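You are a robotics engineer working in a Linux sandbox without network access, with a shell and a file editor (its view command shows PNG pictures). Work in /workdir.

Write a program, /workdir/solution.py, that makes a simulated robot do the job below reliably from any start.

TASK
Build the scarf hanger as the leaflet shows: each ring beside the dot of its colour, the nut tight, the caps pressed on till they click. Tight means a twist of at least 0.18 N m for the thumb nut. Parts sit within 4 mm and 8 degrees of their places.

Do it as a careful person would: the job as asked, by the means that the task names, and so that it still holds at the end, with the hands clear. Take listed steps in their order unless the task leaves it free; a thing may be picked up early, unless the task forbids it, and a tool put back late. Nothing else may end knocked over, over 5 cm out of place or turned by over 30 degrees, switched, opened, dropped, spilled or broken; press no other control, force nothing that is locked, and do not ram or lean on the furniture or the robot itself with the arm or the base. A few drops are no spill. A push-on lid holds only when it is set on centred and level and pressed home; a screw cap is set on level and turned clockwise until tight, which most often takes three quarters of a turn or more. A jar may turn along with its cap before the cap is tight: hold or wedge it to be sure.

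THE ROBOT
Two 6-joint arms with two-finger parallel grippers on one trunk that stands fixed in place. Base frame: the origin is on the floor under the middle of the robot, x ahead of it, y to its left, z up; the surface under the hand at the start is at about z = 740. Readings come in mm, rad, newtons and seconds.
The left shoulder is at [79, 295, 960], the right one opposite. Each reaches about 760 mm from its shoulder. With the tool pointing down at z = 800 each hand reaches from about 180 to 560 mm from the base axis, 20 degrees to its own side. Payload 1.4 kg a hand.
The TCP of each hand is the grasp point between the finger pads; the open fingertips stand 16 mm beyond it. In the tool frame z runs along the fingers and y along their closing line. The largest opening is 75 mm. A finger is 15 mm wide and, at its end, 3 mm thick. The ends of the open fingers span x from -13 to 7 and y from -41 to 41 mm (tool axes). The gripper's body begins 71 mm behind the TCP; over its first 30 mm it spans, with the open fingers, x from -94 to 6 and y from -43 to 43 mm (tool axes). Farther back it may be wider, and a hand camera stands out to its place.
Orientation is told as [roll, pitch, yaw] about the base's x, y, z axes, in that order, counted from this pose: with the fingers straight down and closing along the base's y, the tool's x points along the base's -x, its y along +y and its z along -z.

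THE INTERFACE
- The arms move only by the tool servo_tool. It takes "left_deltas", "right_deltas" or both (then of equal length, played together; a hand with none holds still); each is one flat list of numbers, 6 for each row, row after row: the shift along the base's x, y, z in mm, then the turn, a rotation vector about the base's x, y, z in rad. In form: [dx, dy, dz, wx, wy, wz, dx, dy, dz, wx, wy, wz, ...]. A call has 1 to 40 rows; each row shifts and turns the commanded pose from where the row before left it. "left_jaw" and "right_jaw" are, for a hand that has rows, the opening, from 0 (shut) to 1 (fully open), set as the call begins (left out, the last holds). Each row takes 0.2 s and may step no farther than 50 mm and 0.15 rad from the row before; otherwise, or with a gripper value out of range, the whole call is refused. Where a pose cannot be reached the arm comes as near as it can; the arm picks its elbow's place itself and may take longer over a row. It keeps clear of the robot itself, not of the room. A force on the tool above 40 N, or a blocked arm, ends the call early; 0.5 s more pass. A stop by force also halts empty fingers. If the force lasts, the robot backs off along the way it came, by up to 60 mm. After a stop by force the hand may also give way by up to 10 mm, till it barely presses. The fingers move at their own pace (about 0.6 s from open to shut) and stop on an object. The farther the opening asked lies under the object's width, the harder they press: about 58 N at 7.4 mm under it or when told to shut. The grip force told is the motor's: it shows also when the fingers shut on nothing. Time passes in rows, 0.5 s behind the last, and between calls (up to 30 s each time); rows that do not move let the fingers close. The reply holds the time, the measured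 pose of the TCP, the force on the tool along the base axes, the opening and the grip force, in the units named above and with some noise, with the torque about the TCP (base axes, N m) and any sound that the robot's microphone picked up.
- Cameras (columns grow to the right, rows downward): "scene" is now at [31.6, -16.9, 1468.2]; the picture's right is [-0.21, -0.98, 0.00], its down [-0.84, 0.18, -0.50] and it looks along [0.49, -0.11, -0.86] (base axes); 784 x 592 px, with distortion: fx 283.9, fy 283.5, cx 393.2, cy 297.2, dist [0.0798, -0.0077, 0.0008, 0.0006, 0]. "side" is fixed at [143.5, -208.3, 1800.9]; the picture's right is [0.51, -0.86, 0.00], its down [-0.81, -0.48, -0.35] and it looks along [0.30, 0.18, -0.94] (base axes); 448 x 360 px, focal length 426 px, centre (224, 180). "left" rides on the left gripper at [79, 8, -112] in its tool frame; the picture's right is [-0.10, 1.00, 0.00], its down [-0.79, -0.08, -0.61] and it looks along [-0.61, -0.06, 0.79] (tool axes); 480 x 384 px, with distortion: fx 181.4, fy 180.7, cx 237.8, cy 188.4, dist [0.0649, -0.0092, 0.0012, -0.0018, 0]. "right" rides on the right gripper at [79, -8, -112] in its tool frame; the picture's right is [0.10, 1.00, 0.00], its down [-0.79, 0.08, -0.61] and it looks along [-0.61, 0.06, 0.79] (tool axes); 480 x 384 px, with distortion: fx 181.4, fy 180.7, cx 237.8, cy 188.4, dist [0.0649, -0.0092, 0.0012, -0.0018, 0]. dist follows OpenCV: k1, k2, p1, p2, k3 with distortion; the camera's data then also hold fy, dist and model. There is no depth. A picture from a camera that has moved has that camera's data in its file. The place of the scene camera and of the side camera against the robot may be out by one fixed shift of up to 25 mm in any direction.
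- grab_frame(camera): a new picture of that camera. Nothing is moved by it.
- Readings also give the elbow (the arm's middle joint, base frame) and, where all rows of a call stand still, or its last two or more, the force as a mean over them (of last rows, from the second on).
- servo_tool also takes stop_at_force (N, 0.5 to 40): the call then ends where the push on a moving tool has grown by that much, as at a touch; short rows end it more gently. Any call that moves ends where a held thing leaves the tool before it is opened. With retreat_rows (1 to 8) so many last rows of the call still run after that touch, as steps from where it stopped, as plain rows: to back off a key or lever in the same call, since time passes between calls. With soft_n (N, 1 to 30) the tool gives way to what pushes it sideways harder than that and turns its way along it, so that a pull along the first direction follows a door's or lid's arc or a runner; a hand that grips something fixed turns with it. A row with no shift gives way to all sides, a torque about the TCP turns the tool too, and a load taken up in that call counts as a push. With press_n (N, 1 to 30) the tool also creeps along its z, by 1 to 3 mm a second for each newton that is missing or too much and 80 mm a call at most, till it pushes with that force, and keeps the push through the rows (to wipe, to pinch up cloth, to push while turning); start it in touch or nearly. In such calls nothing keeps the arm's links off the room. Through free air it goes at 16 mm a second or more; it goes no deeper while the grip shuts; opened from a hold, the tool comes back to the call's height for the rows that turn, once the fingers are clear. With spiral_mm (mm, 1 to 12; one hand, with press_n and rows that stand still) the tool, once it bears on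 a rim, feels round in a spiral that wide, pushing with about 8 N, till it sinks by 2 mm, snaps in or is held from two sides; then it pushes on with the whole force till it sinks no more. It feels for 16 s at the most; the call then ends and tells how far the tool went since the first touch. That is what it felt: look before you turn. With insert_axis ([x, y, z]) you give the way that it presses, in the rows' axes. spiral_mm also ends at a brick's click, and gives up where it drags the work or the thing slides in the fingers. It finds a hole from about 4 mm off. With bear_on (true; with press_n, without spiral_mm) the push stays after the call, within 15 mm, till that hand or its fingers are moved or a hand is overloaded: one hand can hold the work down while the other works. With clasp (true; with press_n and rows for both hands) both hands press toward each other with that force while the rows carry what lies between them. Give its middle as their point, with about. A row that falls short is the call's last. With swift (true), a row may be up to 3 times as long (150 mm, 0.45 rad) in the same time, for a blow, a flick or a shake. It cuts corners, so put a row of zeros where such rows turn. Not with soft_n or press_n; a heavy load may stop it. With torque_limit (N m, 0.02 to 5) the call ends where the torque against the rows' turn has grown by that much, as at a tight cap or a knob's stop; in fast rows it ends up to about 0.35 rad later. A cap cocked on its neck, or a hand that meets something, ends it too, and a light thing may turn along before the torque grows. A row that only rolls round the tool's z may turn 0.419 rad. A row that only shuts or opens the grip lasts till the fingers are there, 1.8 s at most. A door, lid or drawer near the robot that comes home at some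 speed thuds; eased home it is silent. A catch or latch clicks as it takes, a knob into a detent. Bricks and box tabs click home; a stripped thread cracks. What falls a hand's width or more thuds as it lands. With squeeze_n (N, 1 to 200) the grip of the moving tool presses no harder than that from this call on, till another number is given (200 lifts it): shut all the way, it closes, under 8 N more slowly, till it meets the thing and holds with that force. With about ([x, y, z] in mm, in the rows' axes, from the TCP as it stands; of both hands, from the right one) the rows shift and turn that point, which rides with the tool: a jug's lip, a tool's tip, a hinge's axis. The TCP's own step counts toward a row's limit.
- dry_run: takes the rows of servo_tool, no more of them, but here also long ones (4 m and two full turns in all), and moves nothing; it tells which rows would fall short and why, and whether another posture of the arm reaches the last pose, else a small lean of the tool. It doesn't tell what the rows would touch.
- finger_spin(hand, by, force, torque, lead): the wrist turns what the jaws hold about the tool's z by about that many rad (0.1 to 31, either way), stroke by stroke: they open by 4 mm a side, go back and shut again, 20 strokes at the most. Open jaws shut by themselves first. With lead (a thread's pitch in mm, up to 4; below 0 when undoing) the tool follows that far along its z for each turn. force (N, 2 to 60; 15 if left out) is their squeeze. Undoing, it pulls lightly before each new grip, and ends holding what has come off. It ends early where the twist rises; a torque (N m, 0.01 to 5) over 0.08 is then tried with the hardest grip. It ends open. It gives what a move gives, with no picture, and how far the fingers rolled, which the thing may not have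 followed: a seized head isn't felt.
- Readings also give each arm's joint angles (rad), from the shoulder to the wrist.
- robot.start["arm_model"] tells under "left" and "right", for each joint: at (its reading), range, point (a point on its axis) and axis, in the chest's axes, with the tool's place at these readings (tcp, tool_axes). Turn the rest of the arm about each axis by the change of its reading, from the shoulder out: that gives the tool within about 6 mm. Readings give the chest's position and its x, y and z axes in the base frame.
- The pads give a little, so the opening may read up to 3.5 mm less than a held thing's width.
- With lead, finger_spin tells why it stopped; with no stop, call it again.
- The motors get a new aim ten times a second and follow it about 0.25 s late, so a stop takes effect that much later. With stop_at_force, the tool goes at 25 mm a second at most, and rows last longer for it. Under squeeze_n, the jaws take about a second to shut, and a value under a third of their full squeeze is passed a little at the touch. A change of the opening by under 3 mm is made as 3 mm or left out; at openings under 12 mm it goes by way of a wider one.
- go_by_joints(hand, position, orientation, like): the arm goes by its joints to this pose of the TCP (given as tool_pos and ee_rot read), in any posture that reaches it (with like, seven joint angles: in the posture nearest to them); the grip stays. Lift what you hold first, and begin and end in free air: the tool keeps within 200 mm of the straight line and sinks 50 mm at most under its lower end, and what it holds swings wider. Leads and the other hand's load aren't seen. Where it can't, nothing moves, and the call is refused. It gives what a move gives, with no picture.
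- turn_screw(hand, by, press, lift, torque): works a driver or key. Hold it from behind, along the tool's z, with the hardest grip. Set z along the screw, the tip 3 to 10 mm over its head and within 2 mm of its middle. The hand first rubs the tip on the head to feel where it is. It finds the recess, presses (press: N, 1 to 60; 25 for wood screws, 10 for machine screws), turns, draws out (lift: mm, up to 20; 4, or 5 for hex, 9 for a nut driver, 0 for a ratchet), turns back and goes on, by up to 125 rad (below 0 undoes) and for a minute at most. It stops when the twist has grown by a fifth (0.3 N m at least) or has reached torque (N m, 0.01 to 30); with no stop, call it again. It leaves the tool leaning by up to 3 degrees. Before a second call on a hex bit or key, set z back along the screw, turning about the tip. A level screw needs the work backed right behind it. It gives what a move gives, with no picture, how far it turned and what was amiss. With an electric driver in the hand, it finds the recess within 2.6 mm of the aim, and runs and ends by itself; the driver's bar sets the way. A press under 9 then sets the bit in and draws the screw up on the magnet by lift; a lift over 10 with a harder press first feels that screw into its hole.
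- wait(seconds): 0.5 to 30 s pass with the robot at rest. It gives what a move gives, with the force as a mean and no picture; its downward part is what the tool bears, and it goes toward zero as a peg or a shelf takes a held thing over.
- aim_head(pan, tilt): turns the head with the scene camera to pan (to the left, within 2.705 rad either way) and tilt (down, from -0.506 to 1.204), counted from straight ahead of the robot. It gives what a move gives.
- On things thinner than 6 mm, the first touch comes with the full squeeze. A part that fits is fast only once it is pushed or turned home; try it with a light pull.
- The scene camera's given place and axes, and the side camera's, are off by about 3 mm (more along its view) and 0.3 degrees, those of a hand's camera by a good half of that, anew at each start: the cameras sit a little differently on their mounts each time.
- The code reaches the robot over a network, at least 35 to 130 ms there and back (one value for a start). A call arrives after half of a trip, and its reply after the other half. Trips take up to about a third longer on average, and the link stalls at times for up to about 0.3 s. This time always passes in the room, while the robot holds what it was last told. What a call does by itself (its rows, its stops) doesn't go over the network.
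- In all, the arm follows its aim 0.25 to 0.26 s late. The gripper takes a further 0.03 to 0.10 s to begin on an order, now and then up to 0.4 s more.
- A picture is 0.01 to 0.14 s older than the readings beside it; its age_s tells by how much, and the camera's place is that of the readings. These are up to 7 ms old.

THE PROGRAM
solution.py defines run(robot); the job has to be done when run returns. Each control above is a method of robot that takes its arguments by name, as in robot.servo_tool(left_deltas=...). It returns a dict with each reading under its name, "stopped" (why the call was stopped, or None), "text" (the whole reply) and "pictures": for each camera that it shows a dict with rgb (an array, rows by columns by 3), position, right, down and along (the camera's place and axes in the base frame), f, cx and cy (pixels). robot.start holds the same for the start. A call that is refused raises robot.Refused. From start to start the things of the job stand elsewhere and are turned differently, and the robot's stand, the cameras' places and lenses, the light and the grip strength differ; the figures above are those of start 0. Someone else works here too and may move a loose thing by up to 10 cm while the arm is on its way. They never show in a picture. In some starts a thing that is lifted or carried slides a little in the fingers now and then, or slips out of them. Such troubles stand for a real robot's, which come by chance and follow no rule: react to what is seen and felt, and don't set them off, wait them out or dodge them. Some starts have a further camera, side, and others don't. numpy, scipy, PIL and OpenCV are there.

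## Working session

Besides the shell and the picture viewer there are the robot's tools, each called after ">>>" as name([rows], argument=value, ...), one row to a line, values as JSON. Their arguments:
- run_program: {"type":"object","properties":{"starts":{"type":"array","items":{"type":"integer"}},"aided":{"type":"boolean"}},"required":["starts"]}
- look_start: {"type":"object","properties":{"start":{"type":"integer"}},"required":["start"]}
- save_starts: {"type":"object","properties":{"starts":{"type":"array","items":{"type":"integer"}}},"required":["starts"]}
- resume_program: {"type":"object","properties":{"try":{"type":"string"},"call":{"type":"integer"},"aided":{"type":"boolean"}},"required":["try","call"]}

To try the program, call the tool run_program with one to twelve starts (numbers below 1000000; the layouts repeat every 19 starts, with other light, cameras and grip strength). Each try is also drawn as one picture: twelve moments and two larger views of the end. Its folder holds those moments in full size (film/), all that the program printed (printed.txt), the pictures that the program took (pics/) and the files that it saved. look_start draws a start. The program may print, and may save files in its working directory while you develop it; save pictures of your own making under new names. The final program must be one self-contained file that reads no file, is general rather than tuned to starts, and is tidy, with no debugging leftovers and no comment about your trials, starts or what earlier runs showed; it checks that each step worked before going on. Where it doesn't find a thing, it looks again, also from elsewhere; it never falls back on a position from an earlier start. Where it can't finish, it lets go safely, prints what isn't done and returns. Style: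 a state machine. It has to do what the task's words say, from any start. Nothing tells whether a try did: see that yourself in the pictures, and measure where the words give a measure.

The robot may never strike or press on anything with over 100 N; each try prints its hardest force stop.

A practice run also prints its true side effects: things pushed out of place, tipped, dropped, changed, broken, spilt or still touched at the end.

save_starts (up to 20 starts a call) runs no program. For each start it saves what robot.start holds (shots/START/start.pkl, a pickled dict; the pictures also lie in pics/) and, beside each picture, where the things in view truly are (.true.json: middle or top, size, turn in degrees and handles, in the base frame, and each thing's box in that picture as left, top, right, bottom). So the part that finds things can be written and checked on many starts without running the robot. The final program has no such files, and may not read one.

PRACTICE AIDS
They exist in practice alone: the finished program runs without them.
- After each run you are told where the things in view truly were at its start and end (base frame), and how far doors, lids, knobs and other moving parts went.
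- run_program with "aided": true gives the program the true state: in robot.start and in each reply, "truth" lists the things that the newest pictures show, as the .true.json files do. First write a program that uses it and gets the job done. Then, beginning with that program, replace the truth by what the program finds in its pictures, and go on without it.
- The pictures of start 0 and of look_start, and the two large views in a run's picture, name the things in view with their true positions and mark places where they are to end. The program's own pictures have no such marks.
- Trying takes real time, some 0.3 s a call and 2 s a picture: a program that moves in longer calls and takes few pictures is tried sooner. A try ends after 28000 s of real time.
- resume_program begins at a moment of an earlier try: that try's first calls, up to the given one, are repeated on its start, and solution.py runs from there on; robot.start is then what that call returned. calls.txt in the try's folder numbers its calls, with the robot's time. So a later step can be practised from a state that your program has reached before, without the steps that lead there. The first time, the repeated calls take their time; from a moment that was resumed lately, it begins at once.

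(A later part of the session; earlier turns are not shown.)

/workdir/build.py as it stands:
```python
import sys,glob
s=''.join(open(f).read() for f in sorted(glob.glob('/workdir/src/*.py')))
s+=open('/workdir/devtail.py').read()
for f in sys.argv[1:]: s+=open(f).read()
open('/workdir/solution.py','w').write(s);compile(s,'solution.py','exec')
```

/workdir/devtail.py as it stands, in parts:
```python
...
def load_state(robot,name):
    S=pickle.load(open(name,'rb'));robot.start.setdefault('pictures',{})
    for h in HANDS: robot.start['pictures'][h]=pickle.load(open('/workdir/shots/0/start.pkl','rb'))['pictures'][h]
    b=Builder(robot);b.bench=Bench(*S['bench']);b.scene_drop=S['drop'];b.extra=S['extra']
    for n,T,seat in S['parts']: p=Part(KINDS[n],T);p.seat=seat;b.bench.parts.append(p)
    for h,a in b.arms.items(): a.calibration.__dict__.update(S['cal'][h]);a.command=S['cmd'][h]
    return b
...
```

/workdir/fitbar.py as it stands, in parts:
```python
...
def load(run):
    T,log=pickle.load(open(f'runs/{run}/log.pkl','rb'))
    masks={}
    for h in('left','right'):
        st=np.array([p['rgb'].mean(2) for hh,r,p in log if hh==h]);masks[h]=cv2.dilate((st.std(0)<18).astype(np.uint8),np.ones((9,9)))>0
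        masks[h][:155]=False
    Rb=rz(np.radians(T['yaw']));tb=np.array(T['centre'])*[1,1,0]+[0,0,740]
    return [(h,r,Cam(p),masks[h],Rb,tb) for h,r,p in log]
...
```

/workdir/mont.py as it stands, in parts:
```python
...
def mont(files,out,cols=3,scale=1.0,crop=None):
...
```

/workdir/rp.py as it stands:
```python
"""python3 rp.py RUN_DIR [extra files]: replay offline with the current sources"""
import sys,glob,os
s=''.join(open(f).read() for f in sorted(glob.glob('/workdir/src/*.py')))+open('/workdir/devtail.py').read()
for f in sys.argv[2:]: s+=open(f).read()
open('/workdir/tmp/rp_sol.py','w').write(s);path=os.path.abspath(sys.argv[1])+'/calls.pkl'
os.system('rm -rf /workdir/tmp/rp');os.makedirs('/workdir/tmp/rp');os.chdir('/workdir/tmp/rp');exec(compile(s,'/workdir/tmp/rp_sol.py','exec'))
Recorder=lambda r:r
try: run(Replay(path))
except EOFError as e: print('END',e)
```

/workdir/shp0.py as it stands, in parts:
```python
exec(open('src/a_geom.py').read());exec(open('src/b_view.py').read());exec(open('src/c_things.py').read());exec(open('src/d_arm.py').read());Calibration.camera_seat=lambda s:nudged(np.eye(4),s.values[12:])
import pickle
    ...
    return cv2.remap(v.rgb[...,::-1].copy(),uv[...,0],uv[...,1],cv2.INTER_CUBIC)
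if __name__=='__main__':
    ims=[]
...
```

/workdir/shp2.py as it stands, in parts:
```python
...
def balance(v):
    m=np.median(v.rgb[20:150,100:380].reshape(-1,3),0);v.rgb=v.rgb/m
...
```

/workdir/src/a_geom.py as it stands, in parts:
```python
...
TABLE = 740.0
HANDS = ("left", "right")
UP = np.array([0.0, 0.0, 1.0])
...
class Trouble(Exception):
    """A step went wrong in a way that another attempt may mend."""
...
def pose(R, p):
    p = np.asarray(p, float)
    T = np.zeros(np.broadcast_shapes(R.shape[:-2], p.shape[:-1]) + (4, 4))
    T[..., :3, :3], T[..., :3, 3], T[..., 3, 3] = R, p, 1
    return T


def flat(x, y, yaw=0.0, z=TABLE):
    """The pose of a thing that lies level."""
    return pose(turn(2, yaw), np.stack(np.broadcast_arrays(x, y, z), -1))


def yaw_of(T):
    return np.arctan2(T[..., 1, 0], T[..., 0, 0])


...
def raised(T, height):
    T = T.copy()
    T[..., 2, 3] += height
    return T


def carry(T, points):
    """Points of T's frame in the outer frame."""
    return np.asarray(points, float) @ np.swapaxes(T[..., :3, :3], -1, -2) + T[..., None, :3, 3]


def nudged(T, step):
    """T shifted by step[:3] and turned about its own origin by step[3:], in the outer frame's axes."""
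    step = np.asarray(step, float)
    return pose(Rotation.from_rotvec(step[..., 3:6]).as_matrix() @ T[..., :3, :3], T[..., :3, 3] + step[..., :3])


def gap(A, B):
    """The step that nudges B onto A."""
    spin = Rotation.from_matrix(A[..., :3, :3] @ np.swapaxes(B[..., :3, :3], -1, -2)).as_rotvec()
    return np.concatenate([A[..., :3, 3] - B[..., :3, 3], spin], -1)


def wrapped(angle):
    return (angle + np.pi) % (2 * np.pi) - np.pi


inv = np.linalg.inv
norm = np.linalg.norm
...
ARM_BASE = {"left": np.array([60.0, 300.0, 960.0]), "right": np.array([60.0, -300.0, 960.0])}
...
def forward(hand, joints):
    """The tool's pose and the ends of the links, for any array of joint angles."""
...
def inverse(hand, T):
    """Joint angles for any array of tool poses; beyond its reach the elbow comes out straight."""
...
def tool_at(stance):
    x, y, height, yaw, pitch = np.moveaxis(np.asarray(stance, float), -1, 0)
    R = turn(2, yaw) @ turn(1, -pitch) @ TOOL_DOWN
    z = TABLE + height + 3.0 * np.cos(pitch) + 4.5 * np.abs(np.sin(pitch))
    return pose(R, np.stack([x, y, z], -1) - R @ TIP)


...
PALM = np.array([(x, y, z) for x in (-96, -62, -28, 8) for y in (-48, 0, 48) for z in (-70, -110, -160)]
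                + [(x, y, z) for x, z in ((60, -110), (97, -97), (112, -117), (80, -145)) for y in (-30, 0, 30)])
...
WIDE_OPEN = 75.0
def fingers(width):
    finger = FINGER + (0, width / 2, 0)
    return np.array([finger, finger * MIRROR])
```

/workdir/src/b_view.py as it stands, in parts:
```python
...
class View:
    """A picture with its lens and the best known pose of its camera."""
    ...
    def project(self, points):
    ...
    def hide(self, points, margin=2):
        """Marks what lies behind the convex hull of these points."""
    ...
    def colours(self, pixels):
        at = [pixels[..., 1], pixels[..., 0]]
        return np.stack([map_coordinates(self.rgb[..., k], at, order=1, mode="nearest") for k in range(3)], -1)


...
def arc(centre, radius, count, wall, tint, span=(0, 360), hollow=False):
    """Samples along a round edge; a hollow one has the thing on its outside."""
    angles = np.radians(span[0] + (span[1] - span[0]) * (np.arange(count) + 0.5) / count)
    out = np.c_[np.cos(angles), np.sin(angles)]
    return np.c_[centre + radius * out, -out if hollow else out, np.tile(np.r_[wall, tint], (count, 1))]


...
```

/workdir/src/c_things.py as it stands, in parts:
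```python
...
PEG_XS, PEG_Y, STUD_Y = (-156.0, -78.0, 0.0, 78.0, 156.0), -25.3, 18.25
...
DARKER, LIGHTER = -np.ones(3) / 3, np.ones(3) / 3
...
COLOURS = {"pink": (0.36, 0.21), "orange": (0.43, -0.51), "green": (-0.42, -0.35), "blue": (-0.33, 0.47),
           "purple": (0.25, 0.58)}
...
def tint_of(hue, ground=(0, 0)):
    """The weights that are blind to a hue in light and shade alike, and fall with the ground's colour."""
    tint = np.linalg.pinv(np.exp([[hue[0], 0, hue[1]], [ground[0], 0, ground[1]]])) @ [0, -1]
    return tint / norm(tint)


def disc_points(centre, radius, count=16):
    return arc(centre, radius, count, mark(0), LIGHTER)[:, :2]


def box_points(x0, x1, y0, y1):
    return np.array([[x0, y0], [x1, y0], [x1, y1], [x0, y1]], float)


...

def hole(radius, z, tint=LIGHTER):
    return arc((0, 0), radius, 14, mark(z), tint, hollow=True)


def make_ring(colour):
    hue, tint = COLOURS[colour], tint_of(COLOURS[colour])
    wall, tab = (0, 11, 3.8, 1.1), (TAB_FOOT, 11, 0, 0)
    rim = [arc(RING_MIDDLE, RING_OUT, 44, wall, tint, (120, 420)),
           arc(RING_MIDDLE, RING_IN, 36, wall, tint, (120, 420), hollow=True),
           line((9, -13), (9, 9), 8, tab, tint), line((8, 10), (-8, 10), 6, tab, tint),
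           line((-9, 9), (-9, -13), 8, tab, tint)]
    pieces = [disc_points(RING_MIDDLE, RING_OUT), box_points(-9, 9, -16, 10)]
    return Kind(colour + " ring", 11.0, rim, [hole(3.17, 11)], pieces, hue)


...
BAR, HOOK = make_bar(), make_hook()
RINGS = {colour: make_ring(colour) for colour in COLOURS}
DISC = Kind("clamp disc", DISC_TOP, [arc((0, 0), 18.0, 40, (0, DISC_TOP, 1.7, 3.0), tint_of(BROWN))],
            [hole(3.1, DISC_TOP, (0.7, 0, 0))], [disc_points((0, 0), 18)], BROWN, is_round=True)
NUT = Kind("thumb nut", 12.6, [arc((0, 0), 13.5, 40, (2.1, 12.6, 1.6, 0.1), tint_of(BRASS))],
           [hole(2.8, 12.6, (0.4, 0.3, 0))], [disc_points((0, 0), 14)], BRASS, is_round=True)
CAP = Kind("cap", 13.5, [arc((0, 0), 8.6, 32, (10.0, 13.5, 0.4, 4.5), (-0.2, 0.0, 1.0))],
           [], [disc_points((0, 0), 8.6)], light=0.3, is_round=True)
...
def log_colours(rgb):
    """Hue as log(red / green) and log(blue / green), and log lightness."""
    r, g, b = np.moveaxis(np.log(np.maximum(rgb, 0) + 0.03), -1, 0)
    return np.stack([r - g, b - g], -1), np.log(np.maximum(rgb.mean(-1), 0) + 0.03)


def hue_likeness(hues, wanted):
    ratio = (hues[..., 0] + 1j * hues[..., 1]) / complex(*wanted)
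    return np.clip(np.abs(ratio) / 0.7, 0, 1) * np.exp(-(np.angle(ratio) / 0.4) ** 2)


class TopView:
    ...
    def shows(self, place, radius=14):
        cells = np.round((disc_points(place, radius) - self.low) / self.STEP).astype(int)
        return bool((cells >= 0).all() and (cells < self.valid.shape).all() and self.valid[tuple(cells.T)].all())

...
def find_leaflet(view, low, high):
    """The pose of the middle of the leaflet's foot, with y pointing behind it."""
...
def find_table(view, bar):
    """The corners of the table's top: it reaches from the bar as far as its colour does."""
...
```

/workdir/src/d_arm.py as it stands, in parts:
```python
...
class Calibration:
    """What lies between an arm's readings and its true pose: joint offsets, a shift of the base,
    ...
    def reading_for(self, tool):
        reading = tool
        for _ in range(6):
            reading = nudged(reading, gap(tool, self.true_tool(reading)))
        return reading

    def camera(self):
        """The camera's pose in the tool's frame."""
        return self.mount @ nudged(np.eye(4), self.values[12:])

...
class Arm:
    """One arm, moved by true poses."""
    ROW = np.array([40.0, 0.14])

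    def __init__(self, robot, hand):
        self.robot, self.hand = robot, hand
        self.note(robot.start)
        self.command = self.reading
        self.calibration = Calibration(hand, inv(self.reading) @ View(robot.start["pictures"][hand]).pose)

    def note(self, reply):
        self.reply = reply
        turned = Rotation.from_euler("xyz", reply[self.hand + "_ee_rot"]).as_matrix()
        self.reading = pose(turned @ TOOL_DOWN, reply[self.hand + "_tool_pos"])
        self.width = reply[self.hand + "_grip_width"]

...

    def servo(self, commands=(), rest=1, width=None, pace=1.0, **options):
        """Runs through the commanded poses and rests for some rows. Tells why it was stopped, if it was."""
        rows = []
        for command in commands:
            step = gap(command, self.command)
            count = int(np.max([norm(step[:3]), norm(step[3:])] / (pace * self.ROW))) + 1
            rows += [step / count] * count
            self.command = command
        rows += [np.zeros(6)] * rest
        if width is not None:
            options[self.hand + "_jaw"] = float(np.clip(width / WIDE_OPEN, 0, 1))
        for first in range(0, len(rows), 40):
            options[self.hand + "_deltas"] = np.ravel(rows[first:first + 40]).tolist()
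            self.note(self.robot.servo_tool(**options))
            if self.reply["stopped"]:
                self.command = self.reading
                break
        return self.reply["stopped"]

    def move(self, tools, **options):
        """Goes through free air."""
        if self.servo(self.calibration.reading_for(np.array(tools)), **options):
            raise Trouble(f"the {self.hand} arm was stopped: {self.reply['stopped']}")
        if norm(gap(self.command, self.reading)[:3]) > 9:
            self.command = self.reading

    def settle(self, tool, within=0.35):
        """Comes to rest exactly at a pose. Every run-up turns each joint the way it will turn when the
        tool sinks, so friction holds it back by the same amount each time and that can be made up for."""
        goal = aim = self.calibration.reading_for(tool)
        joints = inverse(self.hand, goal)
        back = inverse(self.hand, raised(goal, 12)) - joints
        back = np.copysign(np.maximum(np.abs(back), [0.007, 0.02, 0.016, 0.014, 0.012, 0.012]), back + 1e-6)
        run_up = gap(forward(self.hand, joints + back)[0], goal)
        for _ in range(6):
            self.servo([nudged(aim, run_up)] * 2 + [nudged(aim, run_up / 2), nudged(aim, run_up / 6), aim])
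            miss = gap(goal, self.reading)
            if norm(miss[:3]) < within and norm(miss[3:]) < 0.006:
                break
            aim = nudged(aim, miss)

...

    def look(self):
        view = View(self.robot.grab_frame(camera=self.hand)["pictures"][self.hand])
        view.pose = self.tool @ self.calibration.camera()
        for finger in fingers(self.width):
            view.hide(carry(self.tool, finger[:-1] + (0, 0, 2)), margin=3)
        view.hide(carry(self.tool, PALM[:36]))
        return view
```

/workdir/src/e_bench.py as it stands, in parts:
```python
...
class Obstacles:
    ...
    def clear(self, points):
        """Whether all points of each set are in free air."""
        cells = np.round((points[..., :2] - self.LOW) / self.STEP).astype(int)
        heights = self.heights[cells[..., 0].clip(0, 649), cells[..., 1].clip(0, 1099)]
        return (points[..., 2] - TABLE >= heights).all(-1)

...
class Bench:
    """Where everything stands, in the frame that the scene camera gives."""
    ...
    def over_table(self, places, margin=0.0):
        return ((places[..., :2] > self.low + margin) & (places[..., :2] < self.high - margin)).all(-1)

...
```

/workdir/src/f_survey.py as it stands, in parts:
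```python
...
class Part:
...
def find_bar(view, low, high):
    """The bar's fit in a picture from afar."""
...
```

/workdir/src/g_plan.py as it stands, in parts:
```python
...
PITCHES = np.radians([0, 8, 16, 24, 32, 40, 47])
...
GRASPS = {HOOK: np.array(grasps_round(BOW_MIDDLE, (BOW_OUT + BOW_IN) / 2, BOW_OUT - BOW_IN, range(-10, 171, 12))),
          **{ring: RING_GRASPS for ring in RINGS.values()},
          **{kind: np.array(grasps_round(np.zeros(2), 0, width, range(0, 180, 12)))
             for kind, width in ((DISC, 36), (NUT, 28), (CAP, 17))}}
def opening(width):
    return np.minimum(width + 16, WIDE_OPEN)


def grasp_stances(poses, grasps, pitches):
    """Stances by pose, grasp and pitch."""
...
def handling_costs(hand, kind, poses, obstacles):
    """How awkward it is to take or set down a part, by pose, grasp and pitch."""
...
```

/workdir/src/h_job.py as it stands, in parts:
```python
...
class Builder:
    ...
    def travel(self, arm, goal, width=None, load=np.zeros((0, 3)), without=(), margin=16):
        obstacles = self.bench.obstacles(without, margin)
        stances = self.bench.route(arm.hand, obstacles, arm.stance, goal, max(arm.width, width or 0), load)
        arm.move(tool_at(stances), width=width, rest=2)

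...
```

```bash
cd /workdir; python3 - <<'E'
s=open('src/d_arm.py').read()
s=s.replace('''            miss = gap(goal, self.reading)
''','''            miss = gap(goal, self.reading)
            note("  settle", miss[:3], np.degrees(inverse(self.hand, self.reading) - inverse(self.hand, aim)), np.degrees(back))
''')
open('src/d_arm.py','w').write(s)
E
python3 rp.py runs/010_start0 x2.py | grep -E "settle|over|above"
```

```text
  settle [-1.52 -0.02 -2.19] [ 0.03 -0.19 -0.31  0.29  0.07  0.08] [ 0.4  -1.67 -0.92  2.26  0.69  0.69]
  settle [-1.22  0.08 -0.59] [-0.03 -0.16 -0.5   0.28  0.31  0.39] [ 0.4  -1.67 -0.92  2.26  0.69  0.69]
  settle [ 1.28 -0.62  0.11] [ 0.08 -0.52  0.12 -0.11  0.15 -0.01] [ 0.4  -1.67 -0.92  2.26  0.69  0.69]
  settle [-0.72 -0.62  0.71] [ 0.06 -0.12 -0.28  0.13  0.46  0.02] [ 0.4  -1.67 -0.92  2.26  0.69  0.69]
  settle [ 0.48  0.28 -0.89] [ 0.08 -0.34 -0.2   0.26  0.28 -0.  ] [ 0.4  -1.67 -0.92  2.26  0.69  0.69]
  settle [ 0.08  0.18 -0.49] [ 0.07 -0.58  0.05  0.02  0.24  0.01] [ 0.4  -1.67 -0.92  2.26  0.69  0.69]
above [-0.08 -0.18  0.52 -0.   -0.   -0.  ]
  settle [ 0.69 -1.04 -1.41] [ 0.15 -0.16 -0.06  0.2   0.1   0.08] [ 0.4  -1.39 -0.92  1.99  0.69  0.69]
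  settle [ 0.69  0.16 -0.31] [ 0.14 -0.46  0.38 -0.08  0.15 -0.21] [ 0.4  -1.39 -0.92  1.99  0.69  0.69]
  settle [-0.37 -1.08 -2.03] [ 0.02 -0.12 -0.31  0.34  0.24  0.28] [ 0.4  -1.43 -0.92  2.03  0.69  0.69]
  settle [-0.37 -0.48 -0.13] [ 0.02 -0.31 -0.04 -0.07  0.3   0.19] [ 0.4  -1.43 -0.92  2.03  0.69  0.69]
  settle [1.03 0.72 0.47] [ 0.01 -0.17 -0.12  0.27  0.28 -0.01] [ 0.4  -1.43 -0.92  2.03  0.69  0.69]
  settle [-0.37  0.12 -0.53] [ 0.03 -0.19 -0.24  0.43  0.09 -0.08] [ 0.4  -1.43 -0.92  2.03  0.69  0.69]
  settle [-1.47 -0.58 -0.23] [-0.07 -0.38 -0.02 -0.16  0.27  0.22] [ 0.4  -1.43 -0.92  2.03  0.69  0.69]
  settle [ 0.93 -0.98 -1.13] [ 0.1  -0.51 -0.07  0.06  0.32  0.13] [ 0.4  -1.43 -0.92  2.03  0.69  0.69]
over [-0.92  0.99  1.12  0.    0.    0.  ]
  settle [-1.33 -1.02 -2.85] [ 0.11 -0.38 -0.04  0.22  0.25 -0.16] [ 0.4  -1.42 -0.92  2.03  0.69  0.69]
  settle [-0.33  0.18 -0.45] [ 0.09 -0.56  0.14 -0.03  0.32 -0.02] [ 0.4  -1.42 -0.92  2.03  0.69  0.69]
above [ 0.32 -0.18  0.46 -0.   -0.    0.  ]
  settle [-0.09 -2.53 -2.34] [ 0.29 -0.53  0.23 -0.23  0.1  -0.33] [ 0.4  -1.53 -0.92  2.11  0.69  0.69]
  settle [-0.59 -0.43 -0.54] [ 0.33 -0.47 -0.05  0.01  0.04 -0.46] [ 0.4  -1.53 -0.92  2.11  0.69  0.69]
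  settle [-0.49  0.47 -0.94] [ 0.23 -0.48 -0.28  0.32  0.08 -0.22] [ 0.4  -1.53 -0.92  2.11  0.69  0.69]
  settle [-1.19 -0.43 -0.74] [ 0.23 -0.44 -0.59  0.46  0.08  0.03] [ 0.4  -1.53 -0.92  2.11  0.69  0.69]
  settle [ 0.61 -0.53 -0.84] [ 0.21 -0.47 -0.69  0.75  0.37 -0.08] [ 0.4  -1.53 -0.92  2.11  0.69  0.69]
  settle [-0.69 -0.83 -0.54] [ 0.26 -0.62 -0.63  0.55  0.38 -0.17] [ 0.4  -1.53 -0.92  2.11  0.69  0.69]
  settle [-0.7  -1.63 -2.42] [ 0.11 -0.26 -0.23  0.25  0.18  0.05] [ 0.4  -1.57 -0.92  2.16  0.69  0.69]
  settle [-0.2  -0.73 -0.22] [ 0.15 -0.34 -0.18  0.1   0.28 -0.01] [ 0.4  -1.57 -0.92  2.16  0.69  0.69]
  settle [0.   0.67 0.28] [ 0.07 -0.13 -0.42  0.42  0.25  0.05] [ 0.4  -1.57 -0.92  2.16  0.69  0.69]
  settle [-0.2  -0.63  0.28] [ 0.2  -0.09 -0.45  0.33  0.1  -0.11] [ 0.4  -1.57 -0.92  2.16  0.69  0.69]
  settle [0.4  0.67 0.28] [ 0.18 -0.03 -0.47  0.48 -0.   -0.17] [ 0.4  -1.57 -0.92  2.16  0.69  0.69]
  settle [-0.1  -0.23 -0.92] [ 0.12 -0.12 -0.53  0.59  0.21  0.04] [ 0.4  -1.57 -0.92  2.16  0.69  0.69]
over [0.1  0.22 0.9  0.   0.   0.  ]
```

```bash
cd /workdir; cat > x3.py <<'E'
def run(robot):
    b=load_state(robot,'/workdir/runs/007_start0/state.pkl');a=b.arms['right']
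    for st in([380,-140,45,0.1,0],[440,20,55,.6,.25]):
        b.travel(a,np.array(st));goal=a.command;J=inverse('right',goal)
        back=inverse('right',raised(goal,12))-J;back=np.copysign(np.maximum(np.abs(back),[0.012,0.02,0.016,0.014,0.014,0.014]),back+1e-6)
        at=lambda k:forward('right',J+k*back)[0]
        V={'cur':[1,1,.5,.17,0],'fast':[1,1,1,0],'mid':[1,1,.5,0],'big':[2,2,2,1,0],'slow':[1,1]+list(np.linspace(.9,0,10)),'dither':[1,1,-.6,-.6,.45,.45,-.33,-.33,.24,.24,-.17,-.17,.1,.1,-.05,0],'small':[.6,.6,.6,0]}
        for n,ks in V.items():
            E=[];Q=[]
            for i in range(6):
                a.servo([at(k) for k in ks],rest=1+i%2);E.append(gap(a.reading,goal)[:3]);Q.append(np.degrees(inverse('right',a.reading)-J))
            r0=a.reading;a.note(robot.wait(seconds=3))
            print('%6s'%n,np.mean(E,0),np.std(E,0),np.mean(Q,0),np.std(Q,0),'creep',gap(a.reading,r0)[:3])
E
python3 build.py x3.py
```

```text
(no output)
```

>>> resume_program(try="007_start0", call=34)

```text
start 0: the program ran to its end; ended at 331 s after 100 calls; force stops 0; side effects: none; picture: runs/011_start0/film.png
truly, at the start (base frame, mm): hanger bar middle [427.0, -65.0, 755.0], turned -92.0 degrees; hanger ring middle [535.0, -438.0, 746.0], turned -109.0 degrees; hanger ring middle [620.0, -326.0, 746.0], turned -138.0 degrees; hanger ring middle [355.0, -356.0, 746.0], turned 175.0 degrees; hanger ring middle [386.0, -476.0, 746.0], turned -160.0 degrees; hanger ring middle [503.0, -322.0, 746.0], turned -73.0 degrees; hanger hook middle [526.0, 339.0, 746.0], turned -13.0 degrees; clamp disc middle [627.0, 311.0, 744.0], turned 93.0 degrees; thumb nut middle [647.0, 221.0, 746.0], turned -97.0 degrees; ring cap middle [432.0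, 214.0, 747.0], turned -59.0 degrees; ring cap middle [372.0, 210.0, 747.0], turned 65.0 degrees; ring cap middle [358.0, 253.0, 747.0], turned -59.0 degrees; ring cap middle [406.0, 255.0, 747.0], turned 57.0 degrees; ring cap middle [371.0, 328.0, 747.0], turned -154.0 degrees; lip balm middle [290.0, -675.0, 772.0], turned -90.0 degrees; rolled undercap middle [210.0, -675.0, 775.0], turned -90.0 degrees
truly, at the end (base frame, mm): hanger bar middle [427.0, -65.0, 755.0], turned -92.0 degrees; hanger ring middle [535.0, -438.0, 746.0], turned -109.0 degrees; hanger ring middle [620.0, -326.0, 746.0], turned -138.0 degrees; hanger ring middle [355.0, -356.0, 746.0], turned 175.0 degrees; hanger ring middle [386.0, -476.0, 746.0], turned -160.0 degrees; hanger ring middle [503.0, -322.0, 746.0], turned -73.0 degrees; hanger hook middle [526.0, 339.0, 746.0], turned -13.0 degrees; clamp disc middle [627.0, 311.0, 744.0], turned 93.0 degrees; thumb nut middle [647.0, 221.0, 746.0], turned -97.0 degrees; ring cap middle [432.0, 214.0, 747.0], turned -59.0 degrees; ring cap middle [372.0, 210.0, 747.0], turned 65.0 degrees; ring cap middle [358.0, 253.0, 747.0], turned -59.0 degrees; ring cap middle [406.0, 255.0, 747.0], turned 57.0 degrees; ring cap middle [371.0, 328.0, 747.0], turned -154.0 degrees; leaflet middle [597.0, -30.0, 888.0], turned -82.0 degrees; red tape gun middle [224.0, 534.0, 769.0], turned 10.0 degrees
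   cur [0.16 1.4  1.59] [0.72 0.54 0.68] [ 0.16 -0.27 -0.   -0.01  0.13  0.21] [0.08 0.14 0.28 0.28 0.07 0.08] creep [ 0.  -0.1 -0.1]
  fast [-0.23  1.38  1.72] [0.74 0.54 0.5 ] [ 0.2  -0.31  0.04  0.04  0.07  0.12] [0.09 0.21 0.29 0.16 0.09 0.05] creep [ 0.  -0.1 -0.1]
   mid [-0.66  1.35  1.14] [0.58 0.42 0.58] [ 0.24 -0.38  0.29 -0.22  0.05  0.15] [0.07 0.13 0.2  0.12 0.08 0.06] creep [ 0.  -0.1  0. ]
   big [-1.11  1.56  1.4 ] [1.01 0.74 0.55] [ 0.28 -0.44  0.33 -0.16  0.08  0.05] [0.09 0.13 0.34 0.25 0.08 0.08] creep [ 0.  -0.1  0. ]
  slow [-0.86  1.81  2.52] [0.55 0.61 0.83] [ 0.34 -0.5   0.13  0.13 -0.06 -0.18] [0.11 0.12 0.28 0.24 0.14 0.18] creep [-0.1  0.  -0.2]
dither [-1.36  1.61  1.12] [0.26 0.29 0.51] [ 0.41 -0.14 -0.05  0.31 -0.26 -0.42] [0.05 0.09 0.16 0.18 0.07 0.08] creep [0.1 0.1 0.1]
 small [0.09 3.46 3.67] [0.56 0.27 0.44] [ 0.58 -0.43 -0.33  0.41 -0.2  -0.29] [0.08 0.04 0.13 0.15 0.08 0.11] creep [ 0.  -0.1 -0.1]
   cur [-1.94  3.69  4.11] [0.8  0.77 1.23] [ 0.58 -0.39 -0.24  0.32 -0.33 -0.18] [0.04 0.18 0.47 0.33 0.03 0.09] creep [ 0.  -0.1 -0.1]
  fast [-1.13  3.94  5.56] [0.63 0.62 1.36] [ 0.53 -0.54 -0.3   0.3  -0.3  -0.17] [0.04 0.17 0.34 0.24 0.11 0.09] creep [-0.2  0.1  0. ]
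   mid [-2.28  3.25  3.88] [0.49 0.43 1.  ] [ 0.57 -0.61  0.22 -0.01 -0.33 -0.2 ] [0.08 0.1  0.28 0.28 0.14 0.07] creep [ 0.2 -0.1  0. ]
   big [-1.64  4.04  4.21] [0.82 0.89 0.64] [ 0.61 -0.32 -0.4   0.38 -0.37 -0.14] [0.12 0.22 0.43 0.27 0.09 0.11] creep [ 0.  -0.1 -0.1]
  slow [-2.56  3.64  3.08] [0.84 0.35 1.14] [ 0.72 -0.46  0.13  0.02 -0.65 -0.44] [0.1  0.1  0.32 0.25 0.2  0.13] creep [ 0.  -0.1 -0.2]
dither [-2.99  2.27 -1.54] [0.4  0.56 1.28] [ 0.7  -0.07  0.49 -0.39 -0.9  -0.59] [0.06 0.16 0.14 0.11 0.12 0.14] creep [-0.1 -0.1 -0.1]
 small [-2.58  3.44  0.38] [0.57 0.53 1.08] [ 0.75 -0.28  0.44 -0.45 -0.81 -0.49] [0.03 0.13 0.45 0.38 0.04 0.08] creep [0.1 0.  0. ]
```

```bash
cd /workdir; cat > x3.py <<'E'
def own(a):
    q=a.reply[a.hand+'_joint angles'];s=1 if a.hand=='right' else -1
    return np.array([s*q[0],q[1],q[3]-np.pi/2,q[4]-np.pi/2,-s*(q[5]-np.pi/2),-s*q[6]])
def run(robot):
    b=load_state(robot,'/workdir/runs/007_start0/state.pkl');a=b.arms['right']
    b.travel(a,np.array([380,-140,45,0.1,0]));goal=a.command;J=inverse('right',goal)
    def p(n): g=gap(a.reading,a.command);print('%6s'%n,g[:3],np.degrees(g[3:]),np.degrees(own(a)-inverse('right',a.command)))
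    for i in range(3): a.servo(rest=3);p('still')
    for i in range(8): a.servo([raised(goal,12)]*2+[goal]);p('updown')
    for i in range(8): a.servo([raised(a.command,-.5)]);p('dz')
    for i in range(8): a.servo([nudged(a.command,[.5,0,0,0,0,0])]);p('dx')
    for i in range(6): a.servo([nudged(a.command,[0,.5,0,0,0,0])]);p('dy')
    print(a.reply['text'][:300])
E
python3 build.py x3.py
```

```text
(no output)
```

>>> resume_program(try="007_start0", call=34)

```text
start 0: the program ran to its end; ended at 122 s after 34 calls; force stops 0; side effects: none; picture: runs/012_start0/film.png
truly, at the start (base frame, mm): hanger bar middle [427.0, -65.0, 755.0], turned -92.0 degrees; hanger ring middle [535.0, -438.0, 746.0], turned -109.0 degrees; hanger ring middle [620.0, -326.0, 746.0], turned -138.0 degrees; hanger ring middle [355.0, -356.0, 746.0], turned 175.0 degrees; hanger ring middle [386.0, -476.0, 746.0], turned -160.0 degrees; hanger ring middle [503.0, -322.0, 746.0], turned -73.0 degrees; hanger hook middle [526.0, 339.0, 746.0], turned -13.0 degrees; clamp disc middle [627.0, 311.0, 744.0], turned 93.0 degrees; thumb nut middle [647.0, 221.0, 746.0], turned -97.0 degrees; ring cap middle [432.0, 214.0, 747.0], turned -59.0 degrees; ring cap middle [372.0, 210.0, 747.0], turned 65.0 degrees; ring cap middle [358.0, 253.0, 747.0], turned -59.0 degrees; ring cap middle [406.0, 255.0, 747.0], turned 57.0 degrees; ring cap middle [371.0, 328.0, 747.0], turned -154.0 degrees; lip balm middle [290.0, -675.0, 772.0], turned -90.0 degrees; rolled undercap middle [210.0, -675.0, 775.0], turned -90.0 degrees
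truly, at the end (base frame, mm): hanger bar middle [427.0, -65.0, 755.0], turned -92.0 degrees; hanger ring middle [535.0, -438.0, 746.0], turned -109.0 degrees; hanger ring middle [620.0, -326.0, 746.0], turned -138.0 degrees; hanger ring middle [355.0, -356.0, 746.0], turned 175.0 degrees; hanger ring middle [386.0, -476.0, 746.0], turned -160.0 degrees; hanger ring middle [503.0, -322.0, 746.0], turned -73.0 degrees; hanger hook middle [526.0, 339.0, 746.0], turned -13.0 degrees; clamp disc middle [627.0, 311.0, 744.0], turned 93.0 degrees; thumb nut middle [647.0, 221.0, 746.0], turned -97.0 degrees; ring cap middle [432.0, 214.0, 747.0], turned -59.0 degrees; ring cap middle [372.0, 210.0, 747.0], turned 65.0 degrees; ring cap middle [358.0, 253.0, 747.0], turned -59.0 degrees; ring cap middle [406.0, 255.0, 747.0], turned 57.0 degrees; ring cap middle [371.0, 328.0, 747.0], turned -154.0 degrees; red tape gun middle [224.0, 534.0, 769.0], turned 10.0 degrees; leaflet middle [597.0, -30.0, 888.0], turned -82.0 degrees
 0.13 -0.02]
updown [1.51 0.35 2.77] [ 0.38 -0.59 -0.06] [-0.1  -0.59  0.08 -0.21  0.13  0.04]
updown [1.91 0.15 2.77] [ 0.38 -0.59 -0.06] [-0.1  -0.59  0.08 -0.21  0.13  0.04]
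updown [2.31 0.95 3.37] [ 0.38 -0.59 -0.06] [-0.04 -0.48 -0.09 -0.04  0.13  0.04]
updown [2.21 0.85 2.57] [ 0.38 -0.59 -0.06] [-0.04 -0.36 -0.09 -0.1   0.13  0.04]
    dz [2.11 0.85 3.07] [ 0.38 -0.59 -0.06] [-0.04 -0.42 -0.12 -0.    0.13  0.04]
    dz [0.41 0.05 2.27] [ 0.25 -0.37 -0.06] [-0.04 -0.48  0.25 -0.14  0.13  0.04]
    dz [0.31 0.25 1.67] [ 0.25 -0.31 -0.06] [-0.04 -0.36  0.21 -0.17  0.13  0.04]
    dz [0.31 0.25 2.17] [ 0.25 -0.31 -0.06] [-0.04 -0.42  0.18 -0.07  0.13  0.04]
    dz [-0.19 -0.45  1.67] [ 0.25 -0.31 -0.06] [-0.1  -0.48  0.43 -0.16  0.13  0.04]
    dz [-0.29 -0.35  2.07] [ 0.25 -0.31 -0.06] [-0.04 -0.54  0.4  -0.06  0.13  0.04]
    dz [-0.09 -0.25  2.07] [ 0.13 -0.2  -0.05] [-0.1  -0.48  0.25  0.03  0.13  0.04]
    dz [ 0.11 -0.15  2.47] [ 0.13 -0.2  -0.05] [-0.1  -0.54  0.22  0.    0.13  0.04]
    dx [-0.39 -0.25  2.27] [ 0.13 -0.2  -0.05] [-0.07 -0.62  0.37 -0.06  0.14  0.01]
    dx [-0.69 -0.15  1.37] [ 0.18 -0.08 -0.06] [-0.04 -0.54  0.4  -0.12  0.14 -0.02]
    dx [-1.19 -0.15  1.37] [ 0.18 -0.08 -0.06] [-0.01 -0.62  0.55 -0.19  0.14 -0.05]
    dx [-0.79  0.25  1.67] [ 0.19 -0.2  -0.06] [ 0.08 -0.48  0.41 -0.14  0.14 -0.08]
    dx [-0.49  0.45  1.67] [ 0.19 -0.26 -0.06] [ 0.05 -0.45  0.39 -0.2   0.14 -0.11]
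    dx [-0.19  0.05  1.57] [ 0.3  -0.25 -0.06] [-0.04 -0.47  0.3  -0.15  0.02 -0.02]
    dx [-0.59 -0.05  1.37] [ 0.3  -0.25 -0.06] [-0.01 -0.56  0.45 -0.21  0.03 -0.05]
    dx [-1.19  0.35  1.07] [ 0.13 -0.2  -0.05] [ 0.14 -0.53  0.49 -0.28  0.03 -0.08]
    dy [-0.89 -0.15  1.17] [ 0.13 -0.2  -0.05] [ 0.07 -0.57  0.55 -0.31  0.02 -0.02]
    dy [-0.29  0.05  1.17] [ 0.25 -0.31 -0.06] [ 0.   -0.43  0.45 -0.28  0.02 -0.06]
    dy [-0.19 -0.55  1.17] [ 0.25 -0.31 -0.06] [-0.06 -0.47  0.51 -0.3   0.02  0.12]
    dy [-0.39 -0.65  1.17] [ 0.25 -0.25  0.06] [-0.07 -0.51  0.58 -0.33  0.13  0.07]
    dy [-0.19 -0.65  1.37] [ 0.25 -0.25  0.06] [-0.14 -0.54  0.41 -0.36  0.13  0.14]
    dy [ 0.11 -0.85  1.27] [ 0.25 -0.25  0.06] [-0.2  -0.47  0.42 -0.39  0.13  0.2 ]
time: 121.6
left_tool_pos: [204.0, 524.2, 975.3]
left_ee_rot: [-0.002, -0.044, 0.623]
left_ft_force: [0.3, -0.4, -0.2]
left_torque: [-0.01, 0.0, -0.05]
left_grip_width: 75.0
left_grip_force: 0.0
left_joint angles: [-0.956, 0.098, 0.0, 1.735, 1.269, 1.555, -0.332]
left_elbow: [86.0, 337.2, 1222.9]
ri
```

```bash
cd /workdir; head -n 14 $(ls -d runs/* | tail -n 1)/printed.txt
```

```text
 still [-1.19 -0.95  1.77] [ 0.13 -0.2  -0.05] [-0.1  -0.71  0.72 -0.21  0.13  0.04]
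 still [-1.19 -0.95  1.77] [ 0.13 -0.2  -0.05] [-0.1  -0.71  0.72 -0.21  0.13  0.04]
 still [-1.19 -0.95  1.77] [ 0.13 -0.2  -0.05] [-0.1  -0.71  0.72 -0.21  0.13  0.04]
updown [1.71 0.15 3.47] [ 0.38 -0.59 -0.06] [-0.1  -0.71  0.08 -0.04  0.13  0.04]
updown [1.81 0.95 3.37] [ 0.38 -0.59  0.06] [-0.04 -0.59  0.08 -0.1   0.13 -0.02]
updown [1.51 0.55 2.87] [ 0.38 -0.59 -0.06] [-0.04 -0.59  0.31 -0.21  0.13 -0.02]
updown [0.71 0.05 2.97] [ 0.26 -0.48 -0.06] [-0.1  -0.71  0.2  -0.1   0.13 -0.02]
updown [1.51 0.35 2.77] [ 0.38 -0.59 -0.06] [-0.1  -0.59  0.08 -0.21  0.13  0.04]
updown [1.91 0.15 2.77] [ 0.38 -0.59 -0.06] [-0.1  -0.59  0.08 -0.21  0.13  0.04]
updown [2.31 0.95 3.37] [ 0.38 -0.59 -0.06] [-0.04 -0.48 -0.09 -0.04  0.13  0.04]
updown [2.21 0.85 2.57] [ 0.38 -0.59 -0.06] [-0.04 -0.36 -0.09 -0.1   0.13  0.04]
    dz [2.11 0.85 3.07] [ 0.38 -0.59 -0.06] [-0.04 -0.42 -0.12 -0.    0.13  0.04]
    dz [0.41 0.05 2.27] [ 0.25 -0.37 -0.06] [-0.04 -0.48  0.25 -0.14  0.13  0.04]
    dz [0.31 0.25 1.67] [ 0.25 -0.31 -0.06] [-0.04 -0.36  0.21 -0.17  0.13  0.04]
```

```bash
cd /workdir; python3 - <<'E'
s=open('src/d_arm.py').read()
a=s.index('    def servo(self');b=s.index('    def look(self')
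s=s[:a]+'''    def servo(self, commands=(), rest=1, width=None, pace=1.0, **options):
        """Runs through the commanded poses and rests for some rows. Tells why it was stopped, if it was."""
        rows = []
        for command in commands:
            step = gap(command, self.command)
            for left in range(int(np.max([norm(step[:3]), norm(step[3:])] / (pace * self.ROW))) + 1, 0, -1):
                rows.append(np.round(gap(command, self.command) / left / self.GRAIN) * self.GRAIN)
                self.command = nudged(self.command, rows[-1])
        rows += [np.zeros(6)] * rest
        if width is not None:
            options[self.hand + "_jaw"] = float(np.clip(width / WIDE_OPEN, 0, 1))
        for first in range(0, len(rows), 40):
            options[self.hand + "_deltas"] = np.ravel(rows[first:first + 40]).tolist()
            self.note(self.robot.servo_tool(**options))
            if self.reply["stopped"]:
                self.command = self.reading
                break
        return self.reply["stopped"]

    def move(self, tools, **options):
        """Goes through free air. The joints that gravity does not load have play, so they always arrive
        from the same side."""
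        *way, goal = self.calibration.reading_for(np.array(tools))
        run_up = forward(self.hand, inverse(self.hand, goal) + self.RUN_UP)[0]
        if self.servo(way + [run_up] * 3 + [goal], **options):
            raise Trouble(f"the {self.hand} arm was stopped: {self.reply['stopped']}")
        lag = gap(self.command, self.reading)
        note("  lag", lag[:3], np.degrees(lag[3:]))
        if norm(lag[:3]) > 8 or norm(lag[3:]) > 0.035:
            self.command = self.reading

    def shift(self, step, **options):
        """Moves on by a small true step from where the tool is."""
        goal = self.calibration.reading_for(nudged(self.tool, step))
        return self.servo([nudged(self.command, gap(goal, self.reading))], **options)

    def rise(self, height, pace=0.25, **options):
        return self.shift([0, 0, height, 0, 0, 0], pace=pace, **options)

    def approach(self, tool, heights):
        """Sinks toward a pose by stages, making up at each for what friction has held back."""
        self.move([raised(tool, heights[0])])
        for stage, height in enumerate(heights[1:]):
            miss = gap(raised(tool, height), self.tool)
            gain = 0.9 if stage < 2 else 0.6
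            self.shift(miss * [gain, gain, 1, 0.5, 0.5, 0.5], pace=0.12)
            note("  stage", height, gap(self.tool, raised(tool, height))[:3])

'''+s[b:]
s=s.replace('''    ROW = np.array([40.0, 0.14])
''','''    ROW, GRAIN = np.array([40.0, 0.14]), np.array([0.1] * 3 + [0.001] * 3)
    RUN_UP = np.array([0.012, 0, 0, 0, 0.014, 0.014])
''')
a=s.index('    def look(self')
s=s[:a]+'''    def masked(self, view, tool, width):
        """The view as if taken from a tool pose, with the hand itself hidden."""
        view.pose = tool @ self.calibration.camera()
        view.hidden[:] = 0
        for finger in fingers(width):
            view.hide(carry(tool, finger[:-1] + (0, 0, 2)), margin=3)
        view.hide(carry(tool, PALM[:36]))
        return view

    def look(self):
        return self.masked(View(self.robot.grab_frame(camera=self.hand)["pictures"][self.hand]), self.tool, self.width)
'''
s=s.replace('''        self.calibration = Calibration(hand, inv(self.reading) @ View(robot.start["pictures"][hand]).pose)''','''        self.lens = View(robot.start["pictures"][hand])
        self.calibration = Calibration(hand, inv(self.reading) @ self.lens.pose)''')
open('src/d_arm.py','w').write(s)

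s=open('src/c_things.py').read()
s=s.replace("[hole(3.17, 11)], pieces, hue)","[hole(3.17, 11, -tint_of((0, 0), hue))], pieces, hue)").replace("def hole(radius, z, tint=LIGHTER):\n    return arc((0, 0), radius, 14,","def hole(radius, z, tint):\n    return arc((0, 0), radius, 24,")
open('src/c_things.py','w').write(s)

s=open('src/g_plan.py').read()
s=s.replace("np.minimum(width + 16, WIDE_OPEN)","np.minimum(width + 18, WIDE_OPEN)")
s+='''

def seating_costs(arm, kind):
    """What it adds, by grasp and pitch, to have to bring a part's hole exactly over its pin."""
    grasps, costs = GRASPS[kind], 3 * (PITCHES / 0.8) ** 2
    if kind.is_round:
        return costs
    costs = np.tile(costs, (len(grasps), 1))
    tab = np.c_[box_points(-9, 9, -9, 9), np.full(4, 11)]
    for width in set(grasps[:, 3]):
        view = arm.masked(arm.lens, np.eye(4), width)
        grips = inv(tool_at(grasp_stances(flat(0, 0), grasps[grasps[:, 3] == width], PITCHES))) @ flat(0, 0)
        hidden = 1 - view.shows(view.project(carry(grips, tab)), 12).mean(-1)
        sight = carry(inv(grips), [view.pose[:3, 3]])[..., 0, :]
        slant = norm(sight[..., :2], axis=-1) / sight[..., 2]
        costs[grasps[:, 3] == width] += 4 * hidden + 0.25 * slant ** 2
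    return costs


def footprint(kind, margin):
    """Points that cover a part and a margin round it."""
    corners = np.vstack([piece[::2] if len(piece) > 8 else piece for piece in kind.pieces])
    corners = np.vstack([corners, kind.middle[:2], (0, 0)])
    points = (corners[:, None] + np.vstack([disc_points((0, 0), margin, 6), (0, 0)])).reshape(-1, 2)
    return np.c_[points, np.zeros(len(points))]


def free_spots(bench, kind, obstacles, count):
    """Some poses in which a part may be laid on the table."""
    chance = np.random.default_rng(0)
    places = chance.uniform(np.r_[bench.low, -np.pi], np.r_[bench.high, np.pi], (6000, 3))
    reach = np.sort([norm(places[:, :2] - ARM_BASE[hand][:2], axis=1) for hand in HANDS], 0)
    places = places[np.argsort(np.maximum(reach[1], 560) + chance.exponential(150, len(places)) + 999 * (reach[0] > 540))]
    poses = flat(places[:, 0], places[:, 1], places[:, 2] * (not kind.is_round))
    points = carry(poses, footprint(kind, 9))
    return poses[obstacles.clear(points + UP) & bench.over_table(points, 6).all(-1)][:count]


class Hop:
    """One carry of a part: by which arm and grasp, and to where."""

    def __init__(self, arm, grasp, pitch, goal, end_grasp, is_last, cost):
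        self.arm, self.grasp, self.pitch, self.goal = arm, grasp, pitch, goal
        self.end_grasp, self.is_last, self.cost = end_grasp, is_last, cost


def plan_hop(bench, arms, part, goals, seating):
    """The first carry of the easiest chain that takes a part to one of the goals, by way of up to two
    spots on the table where it changes hands or grasp."""
    kind, obstacles = part.kind, bench.obstacles([part])
    for spot_count in (0, 160, 400):
        poses = np.concatenate([[part.pose], goals, free_spots(bench, kind, obstacles, spot_count)])
        ends, spots = slice(1, 1 + len(goals)), slice(1 + len(goals), None)
        costs = np.stack([handling_costs(arm.hand, kind, poses, obstacles) for arm in arms], 1)
        for k, arm in enumerate(arms):
            costs[ends, k] += seating_costs(arm, kind) * seating
        # A round part need not be set down with the yaw that it was taken with.
        links = costs.min(2, keepdims=True) if kind.is_round else costs
        links = links.reshape(len(poses), -1).astype(np.float32)
        to_go = np.full(len(poses), np.inf)
        to_go[ends] = 0
        for _ in range(2):
            to_go[spots] = 1 + (links[spots] + (links + to_go[:, None]).min(0)).min(1)
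        totals = 1 + links[0] + links + to_go[:, None]
        if totals.min() < (2.2 if spot_count == 0 else 5):
            break
    if not np.isfinite(totals.min()):
        raise Trouble(f"no way to bring the {kind.name} to its place")
    node, link = np.unravel_index(totals.argmin(), totals.shape)
    k, first, pitch = np.unravel_index(link, (len(arms), links.shape[1] // len(arms) // len(PITCHES), len(PITCHES)))
    last = first
    if kind.is_round:
        yaws = GRASPS[kind][:, 2]
        twist = np.abs(wrapped(yaws + yaw_of(poses[node]) - (yaws + yaw_of(poses[0]))[:, None]))
        both = costs[0, k, :, pitch, None] + costs[node, k, :, pitch] + 0.02 * twist
        first, last = np.unravel_index(both.argmin(), both.shape)
    return Hop(arms[k], GRASPS[kind][first], PITCHES[pitch], poses[node], GRASPS[kind][last], node <= len(goals), totals.min())
'''
open('src/g_plan.py','w').write(s)
E
cat > t_layouts.py <<'E'
import glob,json,os,sys
for f in sorted(glob.glob('/workdir/src/*.py')): exec(open(f).read())
exec(open('/workdir/devtail.py').read())
def truth(s):
    T={}
    for f in sorted(glob.glob(f'/workdir/shots/{s}/pics/*.true.json')):
        for t in json.load(open(f))['things']:
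            if 'centre' in t: T[(t['name'],tuple(t['centre']))]=t
    return list(T.values())
COL=list(COLOURS)
def layout(s):
    d=pickle.load(open(f'/workdir/shots/{s}/start.pkl','rb'));tr=truth(s);fn=f'/workdir/tmp/lay{s}.pkl'
    b=[t for t in tr if t['name']=='hanger bar'][0];tb=flat(*b['centre'][:2],np.radians(b['yaw']))
    if not os.path.exists(fn):
        v=View(d['pictures']['scene']);X,Y=np.meshgrid(np.arange(380,560,6),np.arange(-350,350,6));v.balance(np.stack([X,Y,0*X+TABLE],-1).reshape(-1,3))
        f=find_bar(v,(200,-400),(760,400));print('bar',f.count,gap(f.pose,tb));v.pose[:3,3]-=f.pose[:3,3]-tb[:3,3];lo,hi=find_table(v,tb);lf=find_leaflet(v,(lo[0]+150,tb[1,3]-250),(hi[0]-60,tb[1,3]+250))
        rs=[t for t in tr if t['name']=='hanger ring'];like=[]
        for t in rs:
            P=np.c_[disc_points(t['centre'][:2],26),np.full(16,750)];h=log_colours(v.colours(v.project(P)))[0];like.append([hue_likeness(h,c).mean() for c in COLOURS.values()])
        pickle.dump((lo,hi,lf,[COL[k] for k in linear_sum_assignment(like,maximize=True)[1]]),open(fn,'wb'))
    lo,hi,lf,cs=pickle.load(open(fn,'rb'));ys=[t['centre'][1] for t in tr if t['name'] in('hanger ring','hanger hook','ring cap','thumb nut','clamp disc')]
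    if abs(hi[1]-lo[1]-935)>25: c=(max(ys)+min(ys))/2;lo[1]=c-467;hi[1]=c+467
    class R: start=d
    B=Builder(R);B.bench=Bench(tb,COL,lo,hi,lf);cs=iter(cs)
    for t in tr:
        k={'hanger hook':HOOK,'clamp disc':DISC,'thumb nut':NUT,'ring cap':CAP}.get(t['name']) or (RINGS[next(cs)] if t['name']=='hanger ring' else None)
        if k: B.bench.parts.append(Part(k,flat(*t['centre'][:2],np.radians(t['yaw']))@flat(0,{HOOK:-43}.get(k,0 if k.is_round else 31),0,0)))
    return B
def draw(bench,extra=()):
    im=np.full((330,560,3),255,np.uint8);px=lambda P:np.round(np.c_[280-np.asarray(P)[:,1]*.42,350-np.asarray(P)[:,0]*.42]).astype(np.int32)
    cv2.polylines(im,[px(box_points(bench.low[0],bench.high[0],bench.low[1],bench.high[1]))],True,(0,0,0))
    cv2.fillPoly(im,[px(carry(bench.leaflet,np.c_[box_points(-210,210,0,115),np.zeros(4)]))],(200,200,200))
    for h in HANDS: cv2.circle(im,tuple(px([ARM_BASE[h]])[0].tolist()),int(500*.42),(200,220,200))
    C={'pink':(200,120,255),'orange':(0,140,255),'green':(0,170,0),'blue':(255,80,0),'purple':(160,0,130)}
    for k,T,fill in [(BAR,bench.bar,1)]+[(p.kind,p.pose,1) for p in bench.parts]+[(k,T,0) for k,T in extra]:
        for pc in k.pieces:
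            c=C.get(k.name.split()[0],(90,160,200) if k is BAR else (60,60,60));P=[px(carry(T,np.c_[pc,np.zeros(len(pc))]))]
            cv2.fillPoly(im,P,c) if fill else cv2.polylines(im,P,True,(0,0,255))
    return im
def seats(): return [(HOOK,flat(0,STUD_Y,0,0)),(DISC,flat(0,STUD_Y,0,11)),(NUT,flat(0,STUD_Y,0,20))]+[(RINGS[c],flat(x,PEG_Y,0,0)) for c,x in zip(COL,PEG_XS)]+[(CAP,flat(x,PEG_Y,0,11)) for x in PEG_XS]
if __name__=='__main__':
    ims=[]
    for s in range(19):
        B=layout(s);im=draw(B.bench,[(k,B.bench.bar@T) for k,T in seats()[:8]]);cv2.putText(im,str(s),(5,20),0,.7,(0,0,0),2);ims.append(im[:300]);o='';t0=time.time()
        for k,T in seats():
            ps=[p for p in B.bench.parts if p.kind is k and not p.seat]
            if not ps: o+=' ?';continue
            p=ps[0]
            try: h=plan_hop(B.bench,list(B.arms.values()),p,(B.bench.bar@T)[None],True);o+=' %s%.1f'%(k.name[0],h.cost)
            except Trouble: o+=' %sXX'%k.name[0]
            p.pose=B.bench.bar@T;p.seat=1
        print(s,o,'%.0fs'%(time.time()-t0))
    import mont;mont.mont(ims,'/workdir/tmp/a.png',4,.75)
E
python3 t_layouts.py | grep -v "^bar"
```

```text
0  h6.3 c3.0 tXX p1.2 o2.3 g1.1 b1.1 p1.2 c1.0 c1.0 c1.0 c2.0 c2.0 5s
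1  hXX c3.0 t1.0 p2.1 o2.1 g1.0 b1.1 p1.1 c1.0 c1.0 c1.0 c1.0 c1.1 5s
2  h1.1 c3.5 t1.0 p1.2 o2.4 g1.2 b2.0 p2.0 c1.0 c1.2 c1.0 c1.0 c1.0 3s
3  h1.2 c2.4 t1.8 pXX o5.8 g2.6 b2.1 p2.0 c3.4 c2.1 c2.1 c1.0 c1.0 7s
4  h1.7 c3.0 t2.4 p1.2 o1.2 g1.0 b1.0 p1.1 c1.0 c1.0 c1.0 c1.0 c1.0 1s
5  h3.1 c3.0 t1.7 p1.2 o3.1 g1.1 b1.2 p1.2 c1.0 c1.0 c1.1 c2.1 c2.1 3s
6  h7.7 c4.0 t4.8 p3.4 oXX g1.2 b1.7 p1.2 cXX c3.4 c2.4 c4.5 c4.5 5s
7  h1.7 c2.4 t2.4 p2.0 o3.0 g1.2 b1.0 p2.0 c1.0 c1.0 c1.0 c1.0 c1.0 3s
8  h1.1 c3.0 t1.0 p3.6 o2.8 g2.7 b2.7 p2.7 c2.0 c2.0 c1.0 c1.0 c1.0 5s
9  hXX c3.0 t2.0 p1.3 o3.7 g1.2 b1.2 p1.2 c1.0 c1.0 c1.1 c2.0 c2.0 4s
10  h6.4 c1.0 t4.1 p1.2 o3.0 g1.1 b1.2 p1.1 c1.0 c1.0 c1.0 c1.0 c2.0 2s
11  h4.4 c2.0 t2.2 p1.2 o3.0 g1.1 b1.1 p1.2 c1.0 c1.0 c1.8 c2.0 c2.0 3sTraceback (most recent call last):
  File "/workdir/t_layouts.py", line 44, in <module>
    B=layout(s);im=draw(B.bench,[(k,B.bench.bar@T) for k,T in seats()[:8]]);cv2.putText(im,str(s),(5,20),0,.7,(0,0,0),2);ims.append(im[:300]);o='';t0=time.time()
  File "/workdir/t_layouts.py", line 24, in layout
    B=Builder(R);B.bench=Bench(tb,COL,lo,hi,lf);cs=iter(cs)
                         ~~~~~^^^^^^^^^^^^^^^^^
  File "<string>", line 57, in __init__
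  File "<string>", line 68, in furniture
  File "<string>", line 60, in carry
TypeError: 'NoneType' object is not subscriptable
```

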